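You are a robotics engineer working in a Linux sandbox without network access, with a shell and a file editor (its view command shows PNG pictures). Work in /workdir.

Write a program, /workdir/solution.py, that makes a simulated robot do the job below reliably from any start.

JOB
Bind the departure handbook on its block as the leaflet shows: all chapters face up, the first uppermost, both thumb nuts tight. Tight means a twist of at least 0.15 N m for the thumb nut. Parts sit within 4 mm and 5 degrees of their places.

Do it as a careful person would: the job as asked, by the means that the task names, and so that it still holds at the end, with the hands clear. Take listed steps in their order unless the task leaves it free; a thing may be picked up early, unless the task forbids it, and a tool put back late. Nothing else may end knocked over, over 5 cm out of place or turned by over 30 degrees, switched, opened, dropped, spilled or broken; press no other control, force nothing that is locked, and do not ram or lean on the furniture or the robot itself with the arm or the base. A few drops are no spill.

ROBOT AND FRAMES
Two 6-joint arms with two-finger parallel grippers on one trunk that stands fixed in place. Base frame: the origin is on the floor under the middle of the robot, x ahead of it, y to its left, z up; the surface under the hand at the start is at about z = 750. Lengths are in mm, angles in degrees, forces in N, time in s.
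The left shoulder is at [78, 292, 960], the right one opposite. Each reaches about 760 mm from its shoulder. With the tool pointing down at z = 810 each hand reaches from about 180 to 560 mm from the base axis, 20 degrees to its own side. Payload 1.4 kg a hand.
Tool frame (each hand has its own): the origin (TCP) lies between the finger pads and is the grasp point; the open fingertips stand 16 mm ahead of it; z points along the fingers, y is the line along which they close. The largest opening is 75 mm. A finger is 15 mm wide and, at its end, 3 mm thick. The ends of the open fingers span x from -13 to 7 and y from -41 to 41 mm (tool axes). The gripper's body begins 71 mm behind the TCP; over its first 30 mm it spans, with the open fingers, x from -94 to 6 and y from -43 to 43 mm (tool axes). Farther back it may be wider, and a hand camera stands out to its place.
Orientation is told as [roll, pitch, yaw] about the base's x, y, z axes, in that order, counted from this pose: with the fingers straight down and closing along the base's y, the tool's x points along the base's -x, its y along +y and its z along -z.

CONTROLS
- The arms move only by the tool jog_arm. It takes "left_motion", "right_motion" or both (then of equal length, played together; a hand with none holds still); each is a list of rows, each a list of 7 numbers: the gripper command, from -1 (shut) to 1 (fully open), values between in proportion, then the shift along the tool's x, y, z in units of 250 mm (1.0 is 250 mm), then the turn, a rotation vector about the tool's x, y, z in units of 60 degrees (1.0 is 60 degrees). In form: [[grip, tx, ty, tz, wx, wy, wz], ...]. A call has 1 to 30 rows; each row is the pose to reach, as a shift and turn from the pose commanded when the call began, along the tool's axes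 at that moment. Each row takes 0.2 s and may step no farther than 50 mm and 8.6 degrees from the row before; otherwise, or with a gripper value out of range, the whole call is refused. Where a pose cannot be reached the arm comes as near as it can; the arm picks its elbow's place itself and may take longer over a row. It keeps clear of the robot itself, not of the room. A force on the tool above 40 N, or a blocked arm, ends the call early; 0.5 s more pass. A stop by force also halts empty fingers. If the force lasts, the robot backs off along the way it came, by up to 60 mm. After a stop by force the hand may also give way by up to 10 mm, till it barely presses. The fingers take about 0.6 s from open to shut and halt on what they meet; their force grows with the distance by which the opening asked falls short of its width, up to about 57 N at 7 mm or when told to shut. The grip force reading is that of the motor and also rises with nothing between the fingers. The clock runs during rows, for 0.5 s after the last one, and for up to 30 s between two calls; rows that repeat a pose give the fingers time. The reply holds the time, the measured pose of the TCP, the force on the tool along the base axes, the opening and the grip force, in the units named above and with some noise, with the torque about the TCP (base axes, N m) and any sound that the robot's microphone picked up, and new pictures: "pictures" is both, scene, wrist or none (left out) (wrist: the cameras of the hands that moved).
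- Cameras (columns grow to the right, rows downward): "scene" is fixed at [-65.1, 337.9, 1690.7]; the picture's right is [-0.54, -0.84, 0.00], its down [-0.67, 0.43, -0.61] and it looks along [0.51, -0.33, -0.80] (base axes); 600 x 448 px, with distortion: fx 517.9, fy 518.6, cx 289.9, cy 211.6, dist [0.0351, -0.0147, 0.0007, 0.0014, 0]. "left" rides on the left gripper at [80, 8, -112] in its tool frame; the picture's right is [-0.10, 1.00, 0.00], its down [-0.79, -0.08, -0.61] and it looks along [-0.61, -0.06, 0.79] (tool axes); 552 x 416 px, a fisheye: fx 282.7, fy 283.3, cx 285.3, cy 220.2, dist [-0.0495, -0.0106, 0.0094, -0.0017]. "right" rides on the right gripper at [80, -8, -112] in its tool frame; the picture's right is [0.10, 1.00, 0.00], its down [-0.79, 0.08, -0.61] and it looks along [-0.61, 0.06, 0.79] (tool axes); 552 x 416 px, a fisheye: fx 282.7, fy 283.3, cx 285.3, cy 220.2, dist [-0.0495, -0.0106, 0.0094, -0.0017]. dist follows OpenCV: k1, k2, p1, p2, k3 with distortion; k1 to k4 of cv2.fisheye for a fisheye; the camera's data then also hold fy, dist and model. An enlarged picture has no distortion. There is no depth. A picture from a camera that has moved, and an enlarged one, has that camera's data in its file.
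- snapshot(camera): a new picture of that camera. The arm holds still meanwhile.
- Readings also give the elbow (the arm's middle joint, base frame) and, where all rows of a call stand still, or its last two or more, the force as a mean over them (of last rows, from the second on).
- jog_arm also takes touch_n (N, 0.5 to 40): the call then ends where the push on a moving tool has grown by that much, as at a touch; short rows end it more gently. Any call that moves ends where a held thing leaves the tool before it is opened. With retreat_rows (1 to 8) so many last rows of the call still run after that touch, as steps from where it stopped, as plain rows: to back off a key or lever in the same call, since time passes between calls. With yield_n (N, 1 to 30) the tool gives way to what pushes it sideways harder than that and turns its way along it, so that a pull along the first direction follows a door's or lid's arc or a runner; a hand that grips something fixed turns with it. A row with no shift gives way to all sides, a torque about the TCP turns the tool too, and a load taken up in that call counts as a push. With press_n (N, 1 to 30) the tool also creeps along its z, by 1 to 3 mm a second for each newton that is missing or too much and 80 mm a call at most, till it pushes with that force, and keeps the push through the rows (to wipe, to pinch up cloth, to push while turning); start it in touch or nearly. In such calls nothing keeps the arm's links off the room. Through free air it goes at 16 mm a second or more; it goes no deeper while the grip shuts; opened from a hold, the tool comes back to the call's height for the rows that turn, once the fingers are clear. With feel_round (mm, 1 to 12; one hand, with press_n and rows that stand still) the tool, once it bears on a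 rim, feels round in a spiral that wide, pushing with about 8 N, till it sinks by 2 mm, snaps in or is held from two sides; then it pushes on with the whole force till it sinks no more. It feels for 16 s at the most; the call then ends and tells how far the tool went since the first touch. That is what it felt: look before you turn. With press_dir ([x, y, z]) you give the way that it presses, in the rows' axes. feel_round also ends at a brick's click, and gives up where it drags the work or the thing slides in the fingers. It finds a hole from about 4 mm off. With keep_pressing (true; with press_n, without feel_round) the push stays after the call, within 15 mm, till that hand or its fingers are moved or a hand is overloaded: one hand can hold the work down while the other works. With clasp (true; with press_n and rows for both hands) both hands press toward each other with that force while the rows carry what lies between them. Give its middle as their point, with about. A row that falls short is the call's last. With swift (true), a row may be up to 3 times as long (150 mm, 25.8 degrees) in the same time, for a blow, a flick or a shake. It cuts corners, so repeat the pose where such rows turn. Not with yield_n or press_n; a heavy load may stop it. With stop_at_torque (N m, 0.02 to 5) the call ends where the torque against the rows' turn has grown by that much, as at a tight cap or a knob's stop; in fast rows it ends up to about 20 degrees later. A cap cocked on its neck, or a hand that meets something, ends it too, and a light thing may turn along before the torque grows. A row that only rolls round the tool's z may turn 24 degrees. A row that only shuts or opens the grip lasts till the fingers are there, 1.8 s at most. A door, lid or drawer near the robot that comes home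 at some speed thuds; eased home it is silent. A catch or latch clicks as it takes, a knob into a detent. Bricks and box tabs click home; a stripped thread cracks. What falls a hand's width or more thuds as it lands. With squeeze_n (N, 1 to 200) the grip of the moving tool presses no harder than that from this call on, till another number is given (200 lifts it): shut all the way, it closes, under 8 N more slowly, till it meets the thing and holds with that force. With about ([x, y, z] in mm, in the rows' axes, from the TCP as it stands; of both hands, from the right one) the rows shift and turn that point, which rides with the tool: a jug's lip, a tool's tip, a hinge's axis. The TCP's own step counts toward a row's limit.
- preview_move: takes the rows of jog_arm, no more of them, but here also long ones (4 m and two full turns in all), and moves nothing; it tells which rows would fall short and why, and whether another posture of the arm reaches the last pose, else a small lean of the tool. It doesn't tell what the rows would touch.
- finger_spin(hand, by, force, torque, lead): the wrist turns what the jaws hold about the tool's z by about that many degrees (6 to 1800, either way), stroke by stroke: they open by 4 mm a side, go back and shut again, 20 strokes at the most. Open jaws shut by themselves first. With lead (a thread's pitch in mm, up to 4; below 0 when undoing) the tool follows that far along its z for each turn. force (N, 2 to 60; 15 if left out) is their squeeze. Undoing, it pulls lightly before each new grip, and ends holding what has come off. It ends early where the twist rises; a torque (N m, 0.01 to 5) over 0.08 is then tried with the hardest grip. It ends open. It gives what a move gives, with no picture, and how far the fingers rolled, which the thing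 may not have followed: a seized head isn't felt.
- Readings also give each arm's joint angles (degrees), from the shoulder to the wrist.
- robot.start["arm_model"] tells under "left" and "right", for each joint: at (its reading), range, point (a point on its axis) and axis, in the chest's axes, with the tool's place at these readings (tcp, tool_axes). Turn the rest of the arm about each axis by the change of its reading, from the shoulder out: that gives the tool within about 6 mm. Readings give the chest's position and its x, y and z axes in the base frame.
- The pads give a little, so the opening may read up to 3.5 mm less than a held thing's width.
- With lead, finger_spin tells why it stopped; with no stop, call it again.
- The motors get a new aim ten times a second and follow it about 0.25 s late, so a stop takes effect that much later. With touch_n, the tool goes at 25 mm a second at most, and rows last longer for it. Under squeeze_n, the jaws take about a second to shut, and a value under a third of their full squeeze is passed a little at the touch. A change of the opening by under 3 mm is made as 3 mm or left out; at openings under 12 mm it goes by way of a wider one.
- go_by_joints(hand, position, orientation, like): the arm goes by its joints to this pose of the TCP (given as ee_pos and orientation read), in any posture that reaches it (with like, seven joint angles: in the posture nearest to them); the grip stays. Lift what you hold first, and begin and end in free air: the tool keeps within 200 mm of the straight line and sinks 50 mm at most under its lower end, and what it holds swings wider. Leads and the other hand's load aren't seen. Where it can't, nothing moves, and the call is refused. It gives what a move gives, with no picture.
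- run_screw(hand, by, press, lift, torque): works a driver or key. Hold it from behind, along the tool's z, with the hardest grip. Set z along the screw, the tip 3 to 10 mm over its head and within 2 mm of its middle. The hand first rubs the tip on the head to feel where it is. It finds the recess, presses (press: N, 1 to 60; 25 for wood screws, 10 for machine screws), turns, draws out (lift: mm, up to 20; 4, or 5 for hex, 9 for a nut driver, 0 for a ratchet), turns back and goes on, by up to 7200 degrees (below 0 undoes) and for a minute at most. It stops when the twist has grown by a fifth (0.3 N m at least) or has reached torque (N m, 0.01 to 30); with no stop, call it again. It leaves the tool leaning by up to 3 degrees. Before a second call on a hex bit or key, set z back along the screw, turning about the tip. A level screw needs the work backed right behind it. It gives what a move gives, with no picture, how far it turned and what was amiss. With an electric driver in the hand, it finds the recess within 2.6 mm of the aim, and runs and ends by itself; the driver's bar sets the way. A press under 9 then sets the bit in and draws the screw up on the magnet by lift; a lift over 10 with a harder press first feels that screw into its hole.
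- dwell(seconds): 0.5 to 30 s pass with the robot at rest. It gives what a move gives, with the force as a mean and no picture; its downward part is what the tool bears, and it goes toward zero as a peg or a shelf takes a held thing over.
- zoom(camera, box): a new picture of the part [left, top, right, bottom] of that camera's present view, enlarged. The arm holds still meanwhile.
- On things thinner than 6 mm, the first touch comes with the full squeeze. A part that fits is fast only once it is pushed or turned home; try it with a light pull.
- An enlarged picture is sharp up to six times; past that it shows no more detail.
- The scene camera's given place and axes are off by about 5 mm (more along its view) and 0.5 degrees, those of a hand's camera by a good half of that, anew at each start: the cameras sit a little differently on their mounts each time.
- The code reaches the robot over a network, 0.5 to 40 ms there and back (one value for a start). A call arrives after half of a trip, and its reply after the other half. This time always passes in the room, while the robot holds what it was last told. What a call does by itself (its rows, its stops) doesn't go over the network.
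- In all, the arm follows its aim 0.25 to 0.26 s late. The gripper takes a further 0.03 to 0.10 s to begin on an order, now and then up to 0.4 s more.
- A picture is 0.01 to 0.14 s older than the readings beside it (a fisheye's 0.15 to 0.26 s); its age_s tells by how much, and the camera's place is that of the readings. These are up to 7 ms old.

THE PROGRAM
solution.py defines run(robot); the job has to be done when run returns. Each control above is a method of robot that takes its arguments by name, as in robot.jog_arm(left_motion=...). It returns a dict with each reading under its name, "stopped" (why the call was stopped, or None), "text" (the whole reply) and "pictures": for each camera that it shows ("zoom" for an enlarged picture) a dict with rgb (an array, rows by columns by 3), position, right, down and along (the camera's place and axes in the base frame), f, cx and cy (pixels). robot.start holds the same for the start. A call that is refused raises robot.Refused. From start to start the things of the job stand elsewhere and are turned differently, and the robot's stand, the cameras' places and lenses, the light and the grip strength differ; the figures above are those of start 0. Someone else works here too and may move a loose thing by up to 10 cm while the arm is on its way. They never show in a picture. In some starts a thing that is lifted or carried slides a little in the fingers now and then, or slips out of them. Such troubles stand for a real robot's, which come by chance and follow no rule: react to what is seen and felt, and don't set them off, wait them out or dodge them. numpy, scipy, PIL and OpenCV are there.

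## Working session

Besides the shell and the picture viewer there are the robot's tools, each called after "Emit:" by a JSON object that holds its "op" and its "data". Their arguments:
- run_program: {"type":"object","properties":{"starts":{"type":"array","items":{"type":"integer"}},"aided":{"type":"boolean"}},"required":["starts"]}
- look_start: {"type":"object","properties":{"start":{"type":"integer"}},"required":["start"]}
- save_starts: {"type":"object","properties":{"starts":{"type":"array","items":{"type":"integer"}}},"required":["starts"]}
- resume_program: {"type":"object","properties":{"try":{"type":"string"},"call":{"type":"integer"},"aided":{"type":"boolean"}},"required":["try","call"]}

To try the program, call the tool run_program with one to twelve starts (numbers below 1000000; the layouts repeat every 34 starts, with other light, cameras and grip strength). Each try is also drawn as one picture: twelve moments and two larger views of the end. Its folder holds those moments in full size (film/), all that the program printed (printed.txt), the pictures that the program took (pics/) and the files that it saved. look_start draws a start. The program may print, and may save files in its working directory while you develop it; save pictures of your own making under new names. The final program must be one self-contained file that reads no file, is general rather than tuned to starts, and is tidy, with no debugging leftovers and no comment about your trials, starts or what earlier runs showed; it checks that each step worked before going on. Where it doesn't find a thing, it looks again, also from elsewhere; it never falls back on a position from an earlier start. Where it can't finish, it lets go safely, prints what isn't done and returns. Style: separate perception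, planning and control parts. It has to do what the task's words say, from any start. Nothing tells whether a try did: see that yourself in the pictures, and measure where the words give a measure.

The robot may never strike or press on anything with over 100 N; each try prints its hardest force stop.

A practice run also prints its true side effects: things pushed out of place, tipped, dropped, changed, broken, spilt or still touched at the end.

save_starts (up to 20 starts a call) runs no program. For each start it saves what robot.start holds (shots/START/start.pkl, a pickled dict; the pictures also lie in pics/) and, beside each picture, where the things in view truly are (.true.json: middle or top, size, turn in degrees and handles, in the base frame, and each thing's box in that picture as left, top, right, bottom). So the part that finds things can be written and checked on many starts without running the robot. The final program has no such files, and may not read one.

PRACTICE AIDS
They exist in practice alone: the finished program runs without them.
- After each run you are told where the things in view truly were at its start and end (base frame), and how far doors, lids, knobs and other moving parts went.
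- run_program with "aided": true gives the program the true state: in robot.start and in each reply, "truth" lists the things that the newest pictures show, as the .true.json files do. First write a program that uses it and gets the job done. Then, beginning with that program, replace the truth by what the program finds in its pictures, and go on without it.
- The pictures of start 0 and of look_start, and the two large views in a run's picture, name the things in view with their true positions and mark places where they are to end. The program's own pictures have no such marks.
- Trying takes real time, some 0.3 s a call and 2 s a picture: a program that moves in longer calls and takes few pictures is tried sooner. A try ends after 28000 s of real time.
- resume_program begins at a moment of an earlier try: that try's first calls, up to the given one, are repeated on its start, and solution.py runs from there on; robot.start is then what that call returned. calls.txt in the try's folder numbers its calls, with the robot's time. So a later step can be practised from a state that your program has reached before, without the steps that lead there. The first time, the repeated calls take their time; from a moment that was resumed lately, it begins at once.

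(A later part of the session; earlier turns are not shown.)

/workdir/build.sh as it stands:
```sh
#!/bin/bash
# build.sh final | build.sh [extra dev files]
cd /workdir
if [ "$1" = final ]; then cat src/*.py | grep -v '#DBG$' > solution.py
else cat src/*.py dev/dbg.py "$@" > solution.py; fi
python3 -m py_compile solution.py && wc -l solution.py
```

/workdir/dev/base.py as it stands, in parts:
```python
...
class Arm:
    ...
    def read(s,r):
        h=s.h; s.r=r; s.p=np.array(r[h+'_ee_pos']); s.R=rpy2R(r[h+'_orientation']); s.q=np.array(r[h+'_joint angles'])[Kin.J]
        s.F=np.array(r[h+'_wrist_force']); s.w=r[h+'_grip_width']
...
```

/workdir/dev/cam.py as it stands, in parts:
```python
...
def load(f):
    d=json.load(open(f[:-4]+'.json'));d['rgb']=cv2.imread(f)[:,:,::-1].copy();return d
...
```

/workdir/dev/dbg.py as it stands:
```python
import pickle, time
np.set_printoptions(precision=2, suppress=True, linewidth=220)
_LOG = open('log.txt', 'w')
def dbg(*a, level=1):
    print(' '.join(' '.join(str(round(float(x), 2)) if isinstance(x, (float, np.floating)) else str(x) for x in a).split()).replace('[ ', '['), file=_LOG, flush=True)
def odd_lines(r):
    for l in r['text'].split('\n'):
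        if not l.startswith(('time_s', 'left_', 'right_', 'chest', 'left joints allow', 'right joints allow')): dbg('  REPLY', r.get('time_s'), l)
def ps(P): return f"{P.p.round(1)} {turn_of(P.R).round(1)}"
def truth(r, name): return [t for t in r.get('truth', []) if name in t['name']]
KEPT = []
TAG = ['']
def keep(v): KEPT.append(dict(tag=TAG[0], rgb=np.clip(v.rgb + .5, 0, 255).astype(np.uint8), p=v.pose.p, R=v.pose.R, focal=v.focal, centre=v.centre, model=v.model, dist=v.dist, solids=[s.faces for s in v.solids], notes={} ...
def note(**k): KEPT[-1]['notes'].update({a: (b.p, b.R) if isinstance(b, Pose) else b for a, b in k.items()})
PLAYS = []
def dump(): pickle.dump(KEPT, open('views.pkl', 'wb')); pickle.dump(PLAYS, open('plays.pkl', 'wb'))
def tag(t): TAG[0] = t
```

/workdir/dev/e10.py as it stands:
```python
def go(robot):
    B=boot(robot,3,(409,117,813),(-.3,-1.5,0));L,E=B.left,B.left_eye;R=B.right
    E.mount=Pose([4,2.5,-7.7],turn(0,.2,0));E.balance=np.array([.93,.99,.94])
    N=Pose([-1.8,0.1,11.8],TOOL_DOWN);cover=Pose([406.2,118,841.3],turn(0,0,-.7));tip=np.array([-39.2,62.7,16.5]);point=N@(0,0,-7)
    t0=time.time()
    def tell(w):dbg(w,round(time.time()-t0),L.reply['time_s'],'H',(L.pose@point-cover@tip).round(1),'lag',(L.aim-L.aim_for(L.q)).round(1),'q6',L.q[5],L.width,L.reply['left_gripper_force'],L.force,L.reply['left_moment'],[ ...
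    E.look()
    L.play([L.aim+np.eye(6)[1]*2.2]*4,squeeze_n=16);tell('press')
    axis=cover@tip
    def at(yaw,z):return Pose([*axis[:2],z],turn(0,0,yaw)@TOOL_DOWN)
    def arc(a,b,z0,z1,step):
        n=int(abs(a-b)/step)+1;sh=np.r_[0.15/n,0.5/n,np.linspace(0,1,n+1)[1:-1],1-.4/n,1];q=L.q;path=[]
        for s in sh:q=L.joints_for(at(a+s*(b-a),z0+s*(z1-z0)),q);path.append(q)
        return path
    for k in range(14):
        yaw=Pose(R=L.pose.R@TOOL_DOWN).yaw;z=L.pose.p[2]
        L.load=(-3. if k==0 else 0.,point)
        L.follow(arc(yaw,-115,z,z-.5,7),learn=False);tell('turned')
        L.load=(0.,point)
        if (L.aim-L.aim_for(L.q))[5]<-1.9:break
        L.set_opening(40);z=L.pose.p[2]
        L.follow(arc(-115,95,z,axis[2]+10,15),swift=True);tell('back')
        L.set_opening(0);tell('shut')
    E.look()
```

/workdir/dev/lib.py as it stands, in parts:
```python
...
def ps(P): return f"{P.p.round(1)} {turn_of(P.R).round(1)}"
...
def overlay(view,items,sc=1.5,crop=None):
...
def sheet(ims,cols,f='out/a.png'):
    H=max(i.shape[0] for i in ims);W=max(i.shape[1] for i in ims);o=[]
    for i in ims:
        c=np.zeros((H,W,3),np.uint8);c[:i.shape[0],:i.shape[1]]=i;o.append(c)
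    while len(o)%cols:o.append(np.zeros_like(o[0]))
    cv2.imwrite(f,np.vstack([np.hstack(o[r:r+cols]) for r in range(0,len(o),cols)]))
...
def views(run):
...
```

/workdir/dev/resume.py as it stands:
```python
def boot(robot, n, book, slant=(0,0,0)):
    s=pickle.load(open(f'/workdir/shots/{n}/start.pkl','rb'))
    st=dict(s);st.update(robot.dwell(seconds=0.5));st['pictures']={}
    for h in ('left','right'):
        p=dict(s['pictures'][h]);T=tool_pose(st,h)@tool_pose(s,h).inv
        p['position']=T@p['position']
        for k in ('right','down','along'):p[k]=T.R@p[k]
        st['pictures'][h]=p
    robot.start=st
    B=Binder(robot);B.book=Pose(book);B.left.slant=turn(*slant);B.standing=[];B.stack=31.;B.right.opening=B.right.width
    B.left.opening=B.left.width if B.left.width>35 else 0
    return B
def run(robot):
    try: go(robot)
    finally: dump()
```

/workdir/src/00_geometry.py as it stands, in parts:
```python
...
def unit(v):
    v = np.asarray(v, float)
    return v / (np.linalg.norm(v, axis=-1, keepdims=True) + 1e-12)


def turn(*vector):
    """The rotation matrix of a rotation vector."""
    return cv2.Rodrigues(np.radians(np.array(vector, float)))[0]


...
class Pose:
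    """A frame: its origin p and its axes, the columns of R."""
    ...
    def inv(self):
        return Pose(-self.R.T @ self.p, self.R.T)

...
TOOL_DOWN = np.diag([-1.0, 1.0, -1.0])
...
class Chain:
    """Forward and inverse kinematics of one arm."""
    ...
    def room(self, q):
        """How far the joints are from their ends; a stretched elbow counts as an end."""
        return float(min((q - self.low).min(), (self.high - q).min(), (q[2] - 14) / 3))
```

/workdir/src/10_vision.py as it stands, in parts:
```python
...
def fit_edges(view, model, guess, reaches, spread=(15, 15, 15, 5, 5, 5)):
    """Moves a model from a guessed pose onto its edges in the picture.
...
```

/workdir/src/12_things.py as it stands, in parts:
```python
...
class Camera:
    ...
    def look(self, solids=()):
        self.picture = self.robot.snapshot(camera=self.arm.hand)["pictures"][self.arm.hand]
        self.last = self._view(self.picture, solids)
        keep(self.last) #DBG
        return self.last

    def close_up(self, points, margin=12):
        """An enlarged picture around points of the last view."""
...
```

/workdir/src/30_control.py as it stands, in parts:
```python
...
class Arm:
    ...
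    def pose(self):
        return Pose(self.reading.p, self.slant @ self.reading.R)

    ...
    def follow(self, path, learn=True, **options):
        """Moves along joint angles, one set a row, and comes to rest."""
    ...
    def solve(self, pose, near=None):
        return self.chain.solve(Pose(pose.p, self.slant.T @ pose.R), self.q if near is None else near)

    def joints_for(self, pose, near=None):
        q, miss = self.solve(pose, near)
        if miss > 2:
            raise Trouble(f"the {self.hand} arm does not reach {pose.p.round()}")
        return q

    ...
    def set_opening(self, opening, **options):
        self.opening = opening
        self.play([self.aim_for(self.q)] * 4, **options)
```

```bash
cd /workdir && python3 - <<'E'
s=open('dev/e10.py').read()
a=s.index('    E.look()\n');b=s.index('    axis=')
s=s[:a]+'    E.look()\n'+s[b:]
a=s.index('    for k in range(14)')
s=s[:a]+'''    for k in range(12):
        L.set_opening(40);z=L.pose.p[2]
        L.follow(arc(-115,95,z,axis[2]+8,22),swift=True);tell('back')
        L.set_opening(0,squeeze_n=16);tell('shut')
        yaw=Pose(R=L.pose.R@TOOL_DOWN).yaw;z=L.pose.p[2]
        L.follow(arc(yaw,-115,z,z-.5,22),learn=False,swift=True);tell('turned')
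        if L.reply['left_moment'][2]>.25:break
    E.look()
'''
open('dev/e10.py','w').write(s)
E
./build.sh dev/resume.py dev/e10.py
```

```text
1198 solution.py
```

Emit:
{"op": "resume_program", "data": {"try": "021_start3", "call": 382, "aided": true}}

```text
start 3: the program ran to its end; ended at 681 s after 33 calls; force stops 0; side effects: book nut is still touched; picture: runs/022_start3/film.png
truly, at the start (base frame, mm): daily life chapter middle [397.0, -349.0, 835.0], turned 122.0 degrees; enrolment chapter middle [418.0, -230.0, 835.0], turned 111.0 degrees; insurance chapter middle [386.0, -408.0, 835.0], turned 97.0 degrees; bank chapter middle [407.0, -290.0, 835.0], turned 80.0 degrees; housing chapter middle [423.0, -201.0, 835.0], turned 63.0 degrees; flight chapter middle [392.0, -378.0, 835.0], turned 49.0 degrees; visa chapter middle [412.0, -260.0, 835.0], turned 38.0 degrees; front cover middle [402.0, -319.0, 830.0], turned 80.0 degrees; clamping strip middle [429.0, 274.0, 772.0], turned -95.0 degrees; thumb nut middle [352.0, 379.0, 757.0], turned -149.0 degrees; thumb nut middle [497.0, 376.0, 757.0], turned -158.0 degrees; back cover middle [408.0, 119.0, 835.0], turned -90.0 degrees; binding block middle [408.0, 120.0, 782.0], turned -90.0 degrees; chapter sorter middle [405.0, -305.0, 778.0], turned -100.0 degrees; fastener board middle [431.0, 299.0, 760.0], turned -95.0 degrees
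truly, at the end (base frame, mm): daily life chapter middle [406.0, 114.0, 815.0], turned -91.0 degrees; enrolment chapter middle [406.0, 113.0, 819.0], turned -91.0 degrees; insurance chapter middle [406.0, 113.0, 823.0], turned -91.0 degrees; bank chapter middle [406.0, 113.0, 827.0], turned -91.0 degrees; housing chapter middle [406.0, 114.0, 831.0], turned -91.0 degrees; flight chapter middle [406.0, 114.0, 835.0], turned -90.0 degrees; visa chapter middle [406.0, 114.0, 839.0], turned -91.0 degrees; front cover middle [406.0, 119.0, 843.0], turned -91.0 degrees; clamping strip middle [408.0, 181.0, 846.0], turned -90.0 degrees; thumb nut middle [352.0, 379.0, 757.0], turned -149.0 degrees; thumb nut middle [367.0, 181.0, 855.0], turned -90.0 degrees; back cover middle [407.0, 119.0, 835.0], turned -90.0 degrees; binding block middle [408.0, 120.0, 782.0], turned -90.0 degrees; fastener board middle [431.0, 299.0, 760.0], turned -95.0 degrees; chapter sorter middle [405.0, -305.0, 778.0], turned -100.0 degrees; leaflet middle [731.0, 142.0, 883.0], turned -100.0 degrees
```

```bash
cd /workdir; cat runs/022_start3/log.txt; tail -1 runs/022_start3/calls.txt; nproc
```

```text
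back 13 616.5 H [-0.9 0.1 -11.3] lag [0.2 -1.4 1. -1.2 0.1 0.9] q6 108.19 39.8 0.1 [7.4 -0.8 0.1] [0.0, 0.1, -0.07] [([368.0, 181.0, 858.0], -179.0, 0)]
shut 18 617.9 H [0. 0.3 -11.2] lag [0.1 -0.1 0.1 0. -0. -0. ] q6 108.23 24.4 13.9 [1.7 -0.2 0.1] [0.02, 0.02, -0.04] [([368.0, 181.0, 858.0], -179.0, 0)]
turned 43 621.5 H [-0. -0.6 -11.3] lag [0.3 -1.1 0.7 -0.7 -0.4 -1.8] q6 -85.36 24.4 13.8 [6.1 -2.4 0.9] [0.01, -0.28, 0.16] [([368.0, 181.0, 858.0], -27.0, 0)]
back 60 626.4 H [-0.5 0.4 -11.5] lag [0.2 -1.5 1. -1.2 0.1 0.7] q6 109.26 40.4 0.0 [7.2 -1.1 0. ] [0.03, 0.11, -0.13] [([368.0, 181.0, 858.0], -27.0, 0)]
shut 64 627.7 H [-0. 1.1 -12.1] lag [0.1 -0. -0.1 0.2 -0. -0.1] q6 109.34 24.1 10.1 [0. 0.5 0.2] [-0.06, -0.14, 0.03] [([367.0, 181.0, 858.0], -27.0, 0)]
turned 89 631.3 H [-0.1 -1.2 -11.9] lag [0.2 -1.4 1.1 -1.2 -0.4 -1.6] q6 -85.57 24.1 9.9 [5.4 -3.7 0.4] [0.01, -0.27, 0.12] [([367.0, 181.0, 857.0], 125.0, 0)]
back 109 636.2 H [-2. -0.1 -11.5] lag [0.1 -1.4 0.9 -1.1 0.1 0.8] q6 108.48 40.0 0.1 [8.2 -1.8 -0.3] [0.0, 0.1, -0.05] [([368.0, 181.0, 857.0], 129.0, 0)]
shut 114 637.6 H [-0.2 0.3 -11.7] lag [0.1 -0.1 0.1 0.3 -0.1 -0. ] q6 108.49 24.3 11.3 [-1.2 -0.2 0.7] [-0.01, -0.15, -0.01] [([367.0, 181.0, 857.0], 129.0, 0)]
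turned 140 641.2 H [-0. -0.5 -11.5] lag [0.2 -1.5 1.2 -1.3 -0.7 -2.1] q6 -85.03 24.3 11.5 [5. -2.5 -0.2] [0.06, -0.28, 0.1] [([367.0, 181.0, 857.0], -79.0, 0)]
back 150 646.1 H [0.3 1.5 -10.8] lag [0.2 -1.4 1. -1.2 -0.4 0.8] q6 108.7 40.4 0.2 [7. -1.4 0.3] [0.08, 0.11, -0.08] [([367.0, 181.0, 857.0], -79.0, 0)]
shut 153 647.5 H [-0.1 2.3 -11. ] lag [0.1 -0.1 0.1 -0.2 -0. -0.1] q6 108.8 24.4 12.9 [0.1 0.3 -1.2] [-0.02, 0.06, -0.03] [([367.0, 181.0, 857.0], -79.0, 0)]
turned 178 651.1 H [-0.6 -1.7 -10.7] lag [0.1 -1.1 0.8 -0.9 -0.4 -1.7] q6 -85.45 24.1 11.1 [4.9 -3.1 0.2] [0.02, -0.24, 0.13] [([367.0, 181.0, 856.0], 74.0, 0)]
back 192 656.0 H [-1.3 1. -10.9] lag [0.3 -1.4 1. -1.2 0.1 0.9] q6 108.37 40.2 0.1 [7.1 -0.8 -0.6] [0.04, 0.09, -0.09] [([368.0, 181.0, 856.0], 78.0, 0)]
shut 195 657.3 H [-0.4 1.4 -11.4] lag [0. -0.1 0. 0.1 -0.1 -0.4] q6 108.74 23.8 8.7 [0. -1.4 0.5] [-0.03, -0.1, -0.05] [([367.0, 181.0, 856.0], 78.0, 0)]
turned 221 660.9 H [-0.3 -1.2 -11.4] lag [0.4 -1.5 1.2 -1.3 -0.2 -1.9] q6 -85.28 23.6 16.2 [4.2 -3.1 -0.1] [-0.02, -0.31, 0.15] [([367.0, 181.0, 856.0], -131.0, 0)]
back 240 665.8 H [-1.3 0.6 -11.5] lag [0.2 -1.4 0.9 -1.2 0.1 0.7] q6 109.38 39.6 0.1 [7.5 -0.3 0.5] [0.05, 0.07, -0.08] [([367.0, 181.0, 856.0], -129.0, 0)]
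shut 244 667.1 H [-0.3 0.9 -11.5] lag [0.1 -0.1 0.1 0.1 -0. -0.1] q6 109.51 24.4 12.5 [0.1 -0.4 0.4] [-0.03, -0.12, 0.01] [([367.0, 181.0, 856.0], -129.0, 0)]
turned 271 670.7 H [-0.3 -0.9 -11.1] lag [0.5 -1.4 1.1 -1.2 -0.1 -2.1] q6 -85.0 24.3 12.5 [5.6 -2.8 1.9] [0.06, -0.17, 0.21] [([367.0, 181.0, 855.0], 27.0, 0)]
back 282 675.6 H [0.3 0.2 -11. ] lag [0.3 -1.5 1. -1.2 0.1 0.9] q6 108.29 40.4 0.1 [8.2 -0.9 0. ] [0.02, 0.09, -0.08] [([367.0, 181.0, 855.0], 27.0, 0)]
shut 284 677.0 H [-0.3 0.7 -11.4] lag [0. -0.1 0. -0.2 -0. -0.2] q6 108.46 24.1 10.0 [1.1 0.2 -0.6] [-0.03, 0.03, -0.03] [([367.0, 181.0, 855.0], 27.0, 0)]
turned 309 680.5 H [1.3 2.7 -11.3] lag [0.7 -1.4 0.9 -0.8 -0.9 -3.1] q6 -84.11 23.8 14.1 [5.7 -2.5 -0.1] [0.04, -0.15, 0.31] [([367.0, 181.0, 855.0], -90.0, 0)]
415 680.6 s snapshot
2
```

```bash
cd /workdir
python3 - <<'E'
s=open('dev/e10.py').read()
a=s.index('    for k in range(12)')
s=s[:a]+'''    L.set_opening(40);z=L.pose.p[2]
    L.follow(arc(-115,-60,z,axis[2]+8,22),swift=True);tell('back');tag('down');E.look();E.close_up(L.pose@N.p,46)
    L.set_opening(0,squeeze_n=200);tell('shut')
    for d in (1,1,1.5,1.5,2,2,2,3,3,3,4,4,5,5,6,7,8,10,12):
        q=L.joints_for(Pose(L.pose.p,turn(0,0,-d)@L.pose.R))
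        L.follow([(L.q+q)/2,q],learn=False);tell(f'twist {d}');dbg([(t['centre'],t['yaw']) for t in truth(L.reply,'block')])
'''
open('dev/e11.py','w').write(s)
E
./build.sh dev/resume.py dev/e11.py
```

```text
1196 solution.py
```

Emit:
{"op": "resume_program", "data": {"try": "022_start3", "call": 415, "aided": true}}

```text
start 3: the program ran to its end; ended at 714 s after 28 calls; force stops 0; side effects: book nut is still touched; picture: runs/023_start3/film.png
truly, at the start (base frame, mm): daily life chapter middle [397.0, -349.0, 835.0], turned 122.0 degrees; enrolment chapter middle [418.0, -230.0, 835.0], turned 111.0 degrees; insurance chapter middle [386.0, -408.0, 835.0], turned 97.0 degrees; bank chapter middle [407.0, -290.0, 835.0], turned 80.0 degrees; housing chapter middle [423.0, -201.0, 835.0], turned 63.0 degrees; flight chapter middle [392.0, -378.0, 835.0], turned 49.0 degrees; visa chapter middle [412.0, -260.0, 835.0], turned 38.0 degrees; front cover middle [402.0, -319.0, 830.0], turned 80.0 degrees; clamping strip middle [429.0, 274.0, 772.0], turned -95.0 degrees; thumb nut middle [352.0, 379.0, 757.0], turned -149.0 degrees; thumb nut middle [497.0, 376.0, 757.0], turned -158.0 degrees; back cover middle [408.0, 119.0, 835.0], turned -90.0 degrees; binding block middle [408.0, 120.0, 782.0], turned -90.0 degrees; chapter sorter middle [405.0, -305.0, 778.0], turned -100.0 degrees; fastener board middle [431.0, 299.0, 760.0], turned -95.0 degrees
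truly, at the end (base frame, mm): daily life chapter middle [406.0, 114.0, 815.0], turned -91.0 degrees; enrolment chapter middle [406.0, 113.0, 819.0], turned -91.0 degrees; insurance chapter middle [406.0, 113.0, 823.0], turned -91.0 degrees; bank chapter middle [406.0, 113.0, 827.0], turned -91.0 degrees; housing chapter middle [406.0, 113.0, 831.0], turned -91.0 degrees; flight chapter middle [407.0, 114.0, 835.0], turned -91.0 degrees; visa chapter middle [406.0, 114.0, 839.0], turned -91.0 degrees; front cover middle [406.0, 119.0, 843.0], turned -91.0 degrees; clamping strip middle [409.0, 181.0, 846.0], turned -91.0 degrees; thumb nut middle [352.0, 379.0, 757.0], turned -149.0 degrees; thumb nut middle [368.0, 181.0, 855.0], turned -120.0 degrees; back cover middle [408.0, 119.0, 835.0], turned -90.0 degrees; binding block middle [408.0, 120.0, 782.0], turned -90.0 degrees; fastener board middle [431.0, 299.0, 760.0], turned -95.0 degrees; chapter sorter middle [405.0, -305.0, 778.0], turned -100.0 degrees; leaflet middle [731.0, 142.0, 883.0], turned -100.0 degrees
```

```bash
cd /workdir; cat runs/023_start3/log.txt | sed 's/\.0\([],]\)/\1/g'; tail -1 runs/023_start3/calls.txt
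```

```text
back 8 686.7 H [-1.2 0.6 -12.1] lag [-0.4 1.4 -1.1 1.3 -0.5 0.8] q6 -35.02 39.9 0.1 [-6.3 1.2 0.1] [0, -0.1, -0.08] [([367, 181, 855], -91, 0)]
shut 17 688.2 H [0.1 1. -11.9] lag [0. 0. 0. 0.2 -0.2 -0. ] q6 -34.97 23.6 59.0 [0.2 -0.6 0.4] [0.1, -0.05, -0.03] [([367, 181, 855], -91, 0)]
twist 1 25 689.5 H [0.3 -0.4 -11.5] lag [0.2 -1.3 1.1 -0.9 -0.1 -1.5] q6 -35.09 23.6 59.2 [6. -3.6 0.1] [0.05, 0.07, 0.15] [([367, 181, 855], -91, 0)]
[([408, 120, 782], -90.0)]
twist 1 30 690.9 H [0.3 -0.7 -11.5] lag [0.5 -1.3 1.1 -1. 0. -1.6] q6 -35.09 23.6 59.6 [6.9 -3. -0.1] [0.06, 0.08, 0.15] [([367, 181, 855], -91, 0)]
[([408, 120, 782], -90.0)]
twist 1.5 35 692.2 H [0.3 -0.8 -11.5] lag [0.5 -1.4 1.1 -1.2 -0. -1.8] q6 -35.28 23.6 58.6 [8.1 -2.2 0.8] [0.06, 0.29, 0.22] [([367, 181, 855], -91, 0)]
[([408, 120, 782], -90.0)]
twist 1.5 41 693.6 H [0.4 -0.7 -11.5] lag [0.5 -1.4 1.2 -1.3 -0.1 -1.9] q6 -35.39 23.6 59.0 [6.4 -3.4 0. ] [0.03, 0.03, 0.19] [([367, 181, 855], -91, 0)]
[([408, 120, 782], -90.0)]
twist 2 46 694.9 H [0.4 -0.8 -11.5] lag [0.5 -1.5 1.3 -1.3 -0.1 -2.3] q6 -35.55 23.6 59.0 [7.6 -4.1 0.1] [0.06, 0.01, 0.24] [([367, 181, 855], -91, 0)]
[([408, 120, 782], -90.0)]
twist 2 51 696.3 H [0.4 -0.7 -11.5] lag [0.6 -1.4 1.1 -1.1 -0.1 -2.3] q6 -35.74 23.6 59.5 [7.6 -4.1 -0.6] [0.13, 0.21, 0.3] [([367, 181, 855], -91, 0)]
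[([408, 120, 782], -90.0)]
twist 2 57 697.6 H [0.5 -0.7 -11.5] lag [0.6 -1.5 1.3 -1.3 -0.2 -2.3] q6 -35.92 23.6 58.9 [7.7 -4.9 0.5] [0.13, 0.12, 0.24] [([367, 181, 855], -91, 0)]
[([408, 120, 782], -90.0)]
twist 3 62 699.0 H [0.6 -0.8 -11.6] lag [0.7 -1.6 1.4 -1.3 -0.1 -3. ] q6 -36.35 23.6 59.3 [7.3 -4.9 0.1] [0.23, -0.06, 0.38] [([368, 181, 855], -92, 0)]
[([408, 120, 782], -90.0)]
twist 3 68 700.3 H [0.7 -0.7 -11.6] lag [0.7 -1.6 1.5 -1.4 -0.2 -3. ] q6 -36.77 23.6 59.3 [6. -3.9 0.1] [0.23, -0.11, 0.32] [([368, 181, 855], -92, 0)]
[([408, 120, 782], -90.0)]
twist 3 76 701.6 H [0.8 -0.6 -11.6] lag [0.7 -1.5 1.3 -1.2 -0.2 -3. ] q6 -37.17 23.6 59.1 [6.6 -4.1 0.5] [0.25, -0.08, 0.35] [([368, 181, 855], -92, 0)]
[([408, 120, 782], -90.0)]
twist 4 85 703.0 H [1. -0.9 -11.6] lag [0.6 -1.6 1.5 -1.3 -0.3 -3.1] q6 -38.36 23.6 58.5 [6.3 -4.7 0.6] [0.2, -0.05, 0.39] [([368, 181, 855], -94, 0)]
[([408, 120, 782], -90.0)]
twist 4 94 704.3 H [1.1 -0.8 -11.6] lag [0.7 -1.5 1.4 -1.2 -0.4 -3.1] q6 -39.58 23.6 58.5 [7.6 -2.7 1.1] [0.2, 0.02, 0.4] [([368, 181, 855], -95, 0)]
[([408, 120, 782], -90.0)]
twist 5 102 705.7 H [1.1 -0.9 -11.6] lag [0.6 -1.5 1.3 -1.2 -0.5 -3.1] q6 -41.71 23.6 59.1 [7.4 -3.5 0.5] [0.13, 0.04, 0.38] [([368, 181, 855], -97, 0)]
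[([408, 120, 782], -90.0)]
twist 5 111 707.0 H [1.1 -1.1 -11.7] lag [0.7 -1.6 1.4 -1.3 -0.5 -3.2] q6 -43.79 23.6 59.0 [8. -4.1 1. ] [0.25, 0.02, 0.41] [([368, 181, 855], -99, 0)]
[([408, 120, 782], -90.0)]
twist 6 120 708.4 H [1.2 -1.1 -11.8] lag [0.7 -1.6 1.4 -1.2 -0.6 -3.4] q6 -46.58 23.6 58.9 [7. -3.5 0.8] [0.22, -0.21, 0.38] [([368, 181, 855], -102, 0)]
[([408, 120, 782], -90.0)]
twist 7 128 709.7 H [1. -1.2 -11.8] lag [0.7 -1.6 1.4 -1.2 -0.6 -3.4] q6 -50.37 23.6 59.4 [7. -4.3 0.6] [0.18, -0.13, 0.39] [([368, 181, 855], -105, 0)]
[([408, 120, 782], -90.0)]
twist 8 136 711.1 H [1.1 -0.9 -12.1] lag [0.8 -1.5 1.3 -1.1 -0.5 -3.3] q6 -55.2 23.4 59.2 [5.8 -3.9 0.7] [0.21, -0.17, 0.42] [([368, 181, 855], -110, 0)]
[([408, 120, 782], -90.0)]
twist 10 145 712.4 H [1. -0.9 -12.1] lag [0.8 -1.4 1.2 -1. -0.4 -3.3] q6 -62.08 23.4 58.5 [8.1 -3.8 0.8] [0.15, 0.02, 0.43] [([368, 181, 855], -116, 0)]
[([408, 120, 782], -90.0)]
twist 12 154 713.8 H [0.9 -0.3 -12.2] lag [0.8 -1.5 1.3 -1.1 -0.5 -3.3] q6 -71.0 23.2 58.7 [6.2 -3.6 0.4] [0.12, -0.06, 0.39] [([368, 181, 855], -120, 0)]
[([408, 120, 782], -90.0)]
443 713.8 s jog_arm
```

```bash
cd /workdir
cat > /tmp/a.py <<'E'
exec(open('dev/lib.py').read())
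st=pickle.load(open('shots/3/start.pkl','rb'));C=Chain(st,'left')
def lean_for(p,yaw):
    out=unit((np.array(p)-C.points[0])*(1,1,0))
    for lean in np.arange(0,40,.5):
        q,m=C.solve(Pose(p,turn(*(np.cross(out,Z)*lean))@turn(0,0,yaw)@TOOL_DOWN),np.array([0,30,90,60,90,yaw]))
        if m<.5 and C.room(q)>3:return lean
for p in ((498,131,870),(498,181,870),(548,181,870),(548,181,890),(548,231,870),(548,281,870),(623,367,772),(623,367,810),(620,468,768),(572,362,768),(572,362,805),(553,291,781),(553,291,816),(508,181,880),(508,241,890)):
    print(p,[lean_for(p,y) for y in (-110,-90,-70,-50,-30,0,30,50,70,90,100)])
# nut size from the seated nut against the cover
V=views('023_start3');v,z=V[1],V[2]
c,q=fit_edges(v,front_model,Pose([407,118,842]),(20,14,8,5,3),(5,5,5,1.5,1.5,2));print(ps(c),q)
for NUT_RADIUS in (11.8,12,12.2):
    n,q=fit_edges(z,nut_model,c@Pose([-39.2,62.7,12.5]),(30,16,8,5,3),(3,3,3,.3,.3,.1));print(NUT_RADIUS,ps(c.inv@n),q)
sheet([overlay(v,[(front_model,c)],1.3),overlay(z,[(nut_model,n)],1),overlay(views('018_start3')[0],[],3,([300,120,1020],(600,552)))],3)
E
python3 /tmp/a.py | sed 's/np.float64//g'
```

```text
(498, 131, 870) [(0.0), (0.0), (0.0), (0.0), (1.0), (0.5), (0.0), (0.0), (0.0), (0.0), None]
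(498, 181, 870) [(0.0), (0.0), (0.0), (0.0), (0.0), (0.0), (0.0), (0.0), (0.0), (0.0), (0.0)]
(548, 181, 870) [(0.0), (1.5), (4.0), (6.5), (8.0), (8.5), (6.0), (3.0), (0.5), (0.0), (0.0)]
(548, 181, 890) [(0.5), (3.0), (5.5), (8.0), (9.5), (10.0), (7.5), (5.0), (2.0), (0.0), (0.0)]
(548, 231, 870) [(0.0), (0.0), (1.5), (3.5), (5.5), (6.0), (4.0), (2.0), (0.0), (0.0), (0.0)]
(548, 281, 870) [(0.0), (0.0), (0.0), (2.0), (4.0), (5.0), (3.5), (1.5), (0.0), (0.0), (0.0)]
(623, 367, 772) [(4.0), (7.5), (11.5), (14.5), (17.0), (19.0), (18.0), (16.5), (13.5), (10.0), (8.5)]
(623, 367, 810) [(5.5), (9.0), (12.5), (16.0), (18.0), (20.0), (19.5), (17.5), (15.0), (11.5), (9.5)]
(620, 468, 768) [None, (10.0), (13.5), (17.0), (20.0), (22.5), (22.5), (21.5), (19.0), (16.0), (14.5)]
(572, 362, 768) [(0.0), (0.0), (0.0), (2.5), (5.0), (6.5), (6.0), (4.0), (1.5), (0.0), (0.0)]
(572, 362, 805) [(0.0), (0.0), (0.0), (3.5), (6.0), (8.0), (7.0), (5.5), (2.5), (0.0), (0.0)]
(553, 291, 781) [(0.0), (0.0), (0.0), (0.0), (0.5), (1.5), (0.5), (0.0), (0.0), (0.0), (0.0)]
(553, 291, 816) [(0.0), (0.0), (0.0), (0.0), (2.0), (3.0), (1.5), (0.0), (0.0), (0.0), (0.0)]
(508, 181, 880) [(0.0), (0.0), (0.0), (0.0), (0.5), (0.5), (0.0), (0.0), (0.0), (0.0), (0.0)]
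(508, 241, 890) [(0.0), (0.0), (0.0), (0.0), (0.0), (0.0), (0.0), (0.0), (0.0), (0.0), (0.0)]
[406.7 120.4 843.4] [-0.  -0.5  0.3] 0.48695652173913045
11.8 [-39.7  63.5  14.2] [0. 0. 0.] 0.5681818181818182
12 [-39.4  62.6  12.7] [0. 0. 0.] 0.6363636363636364
12.2 [-39.   61.7  11.2] [ 0. -0. -0.] 0.6363636363636364
```

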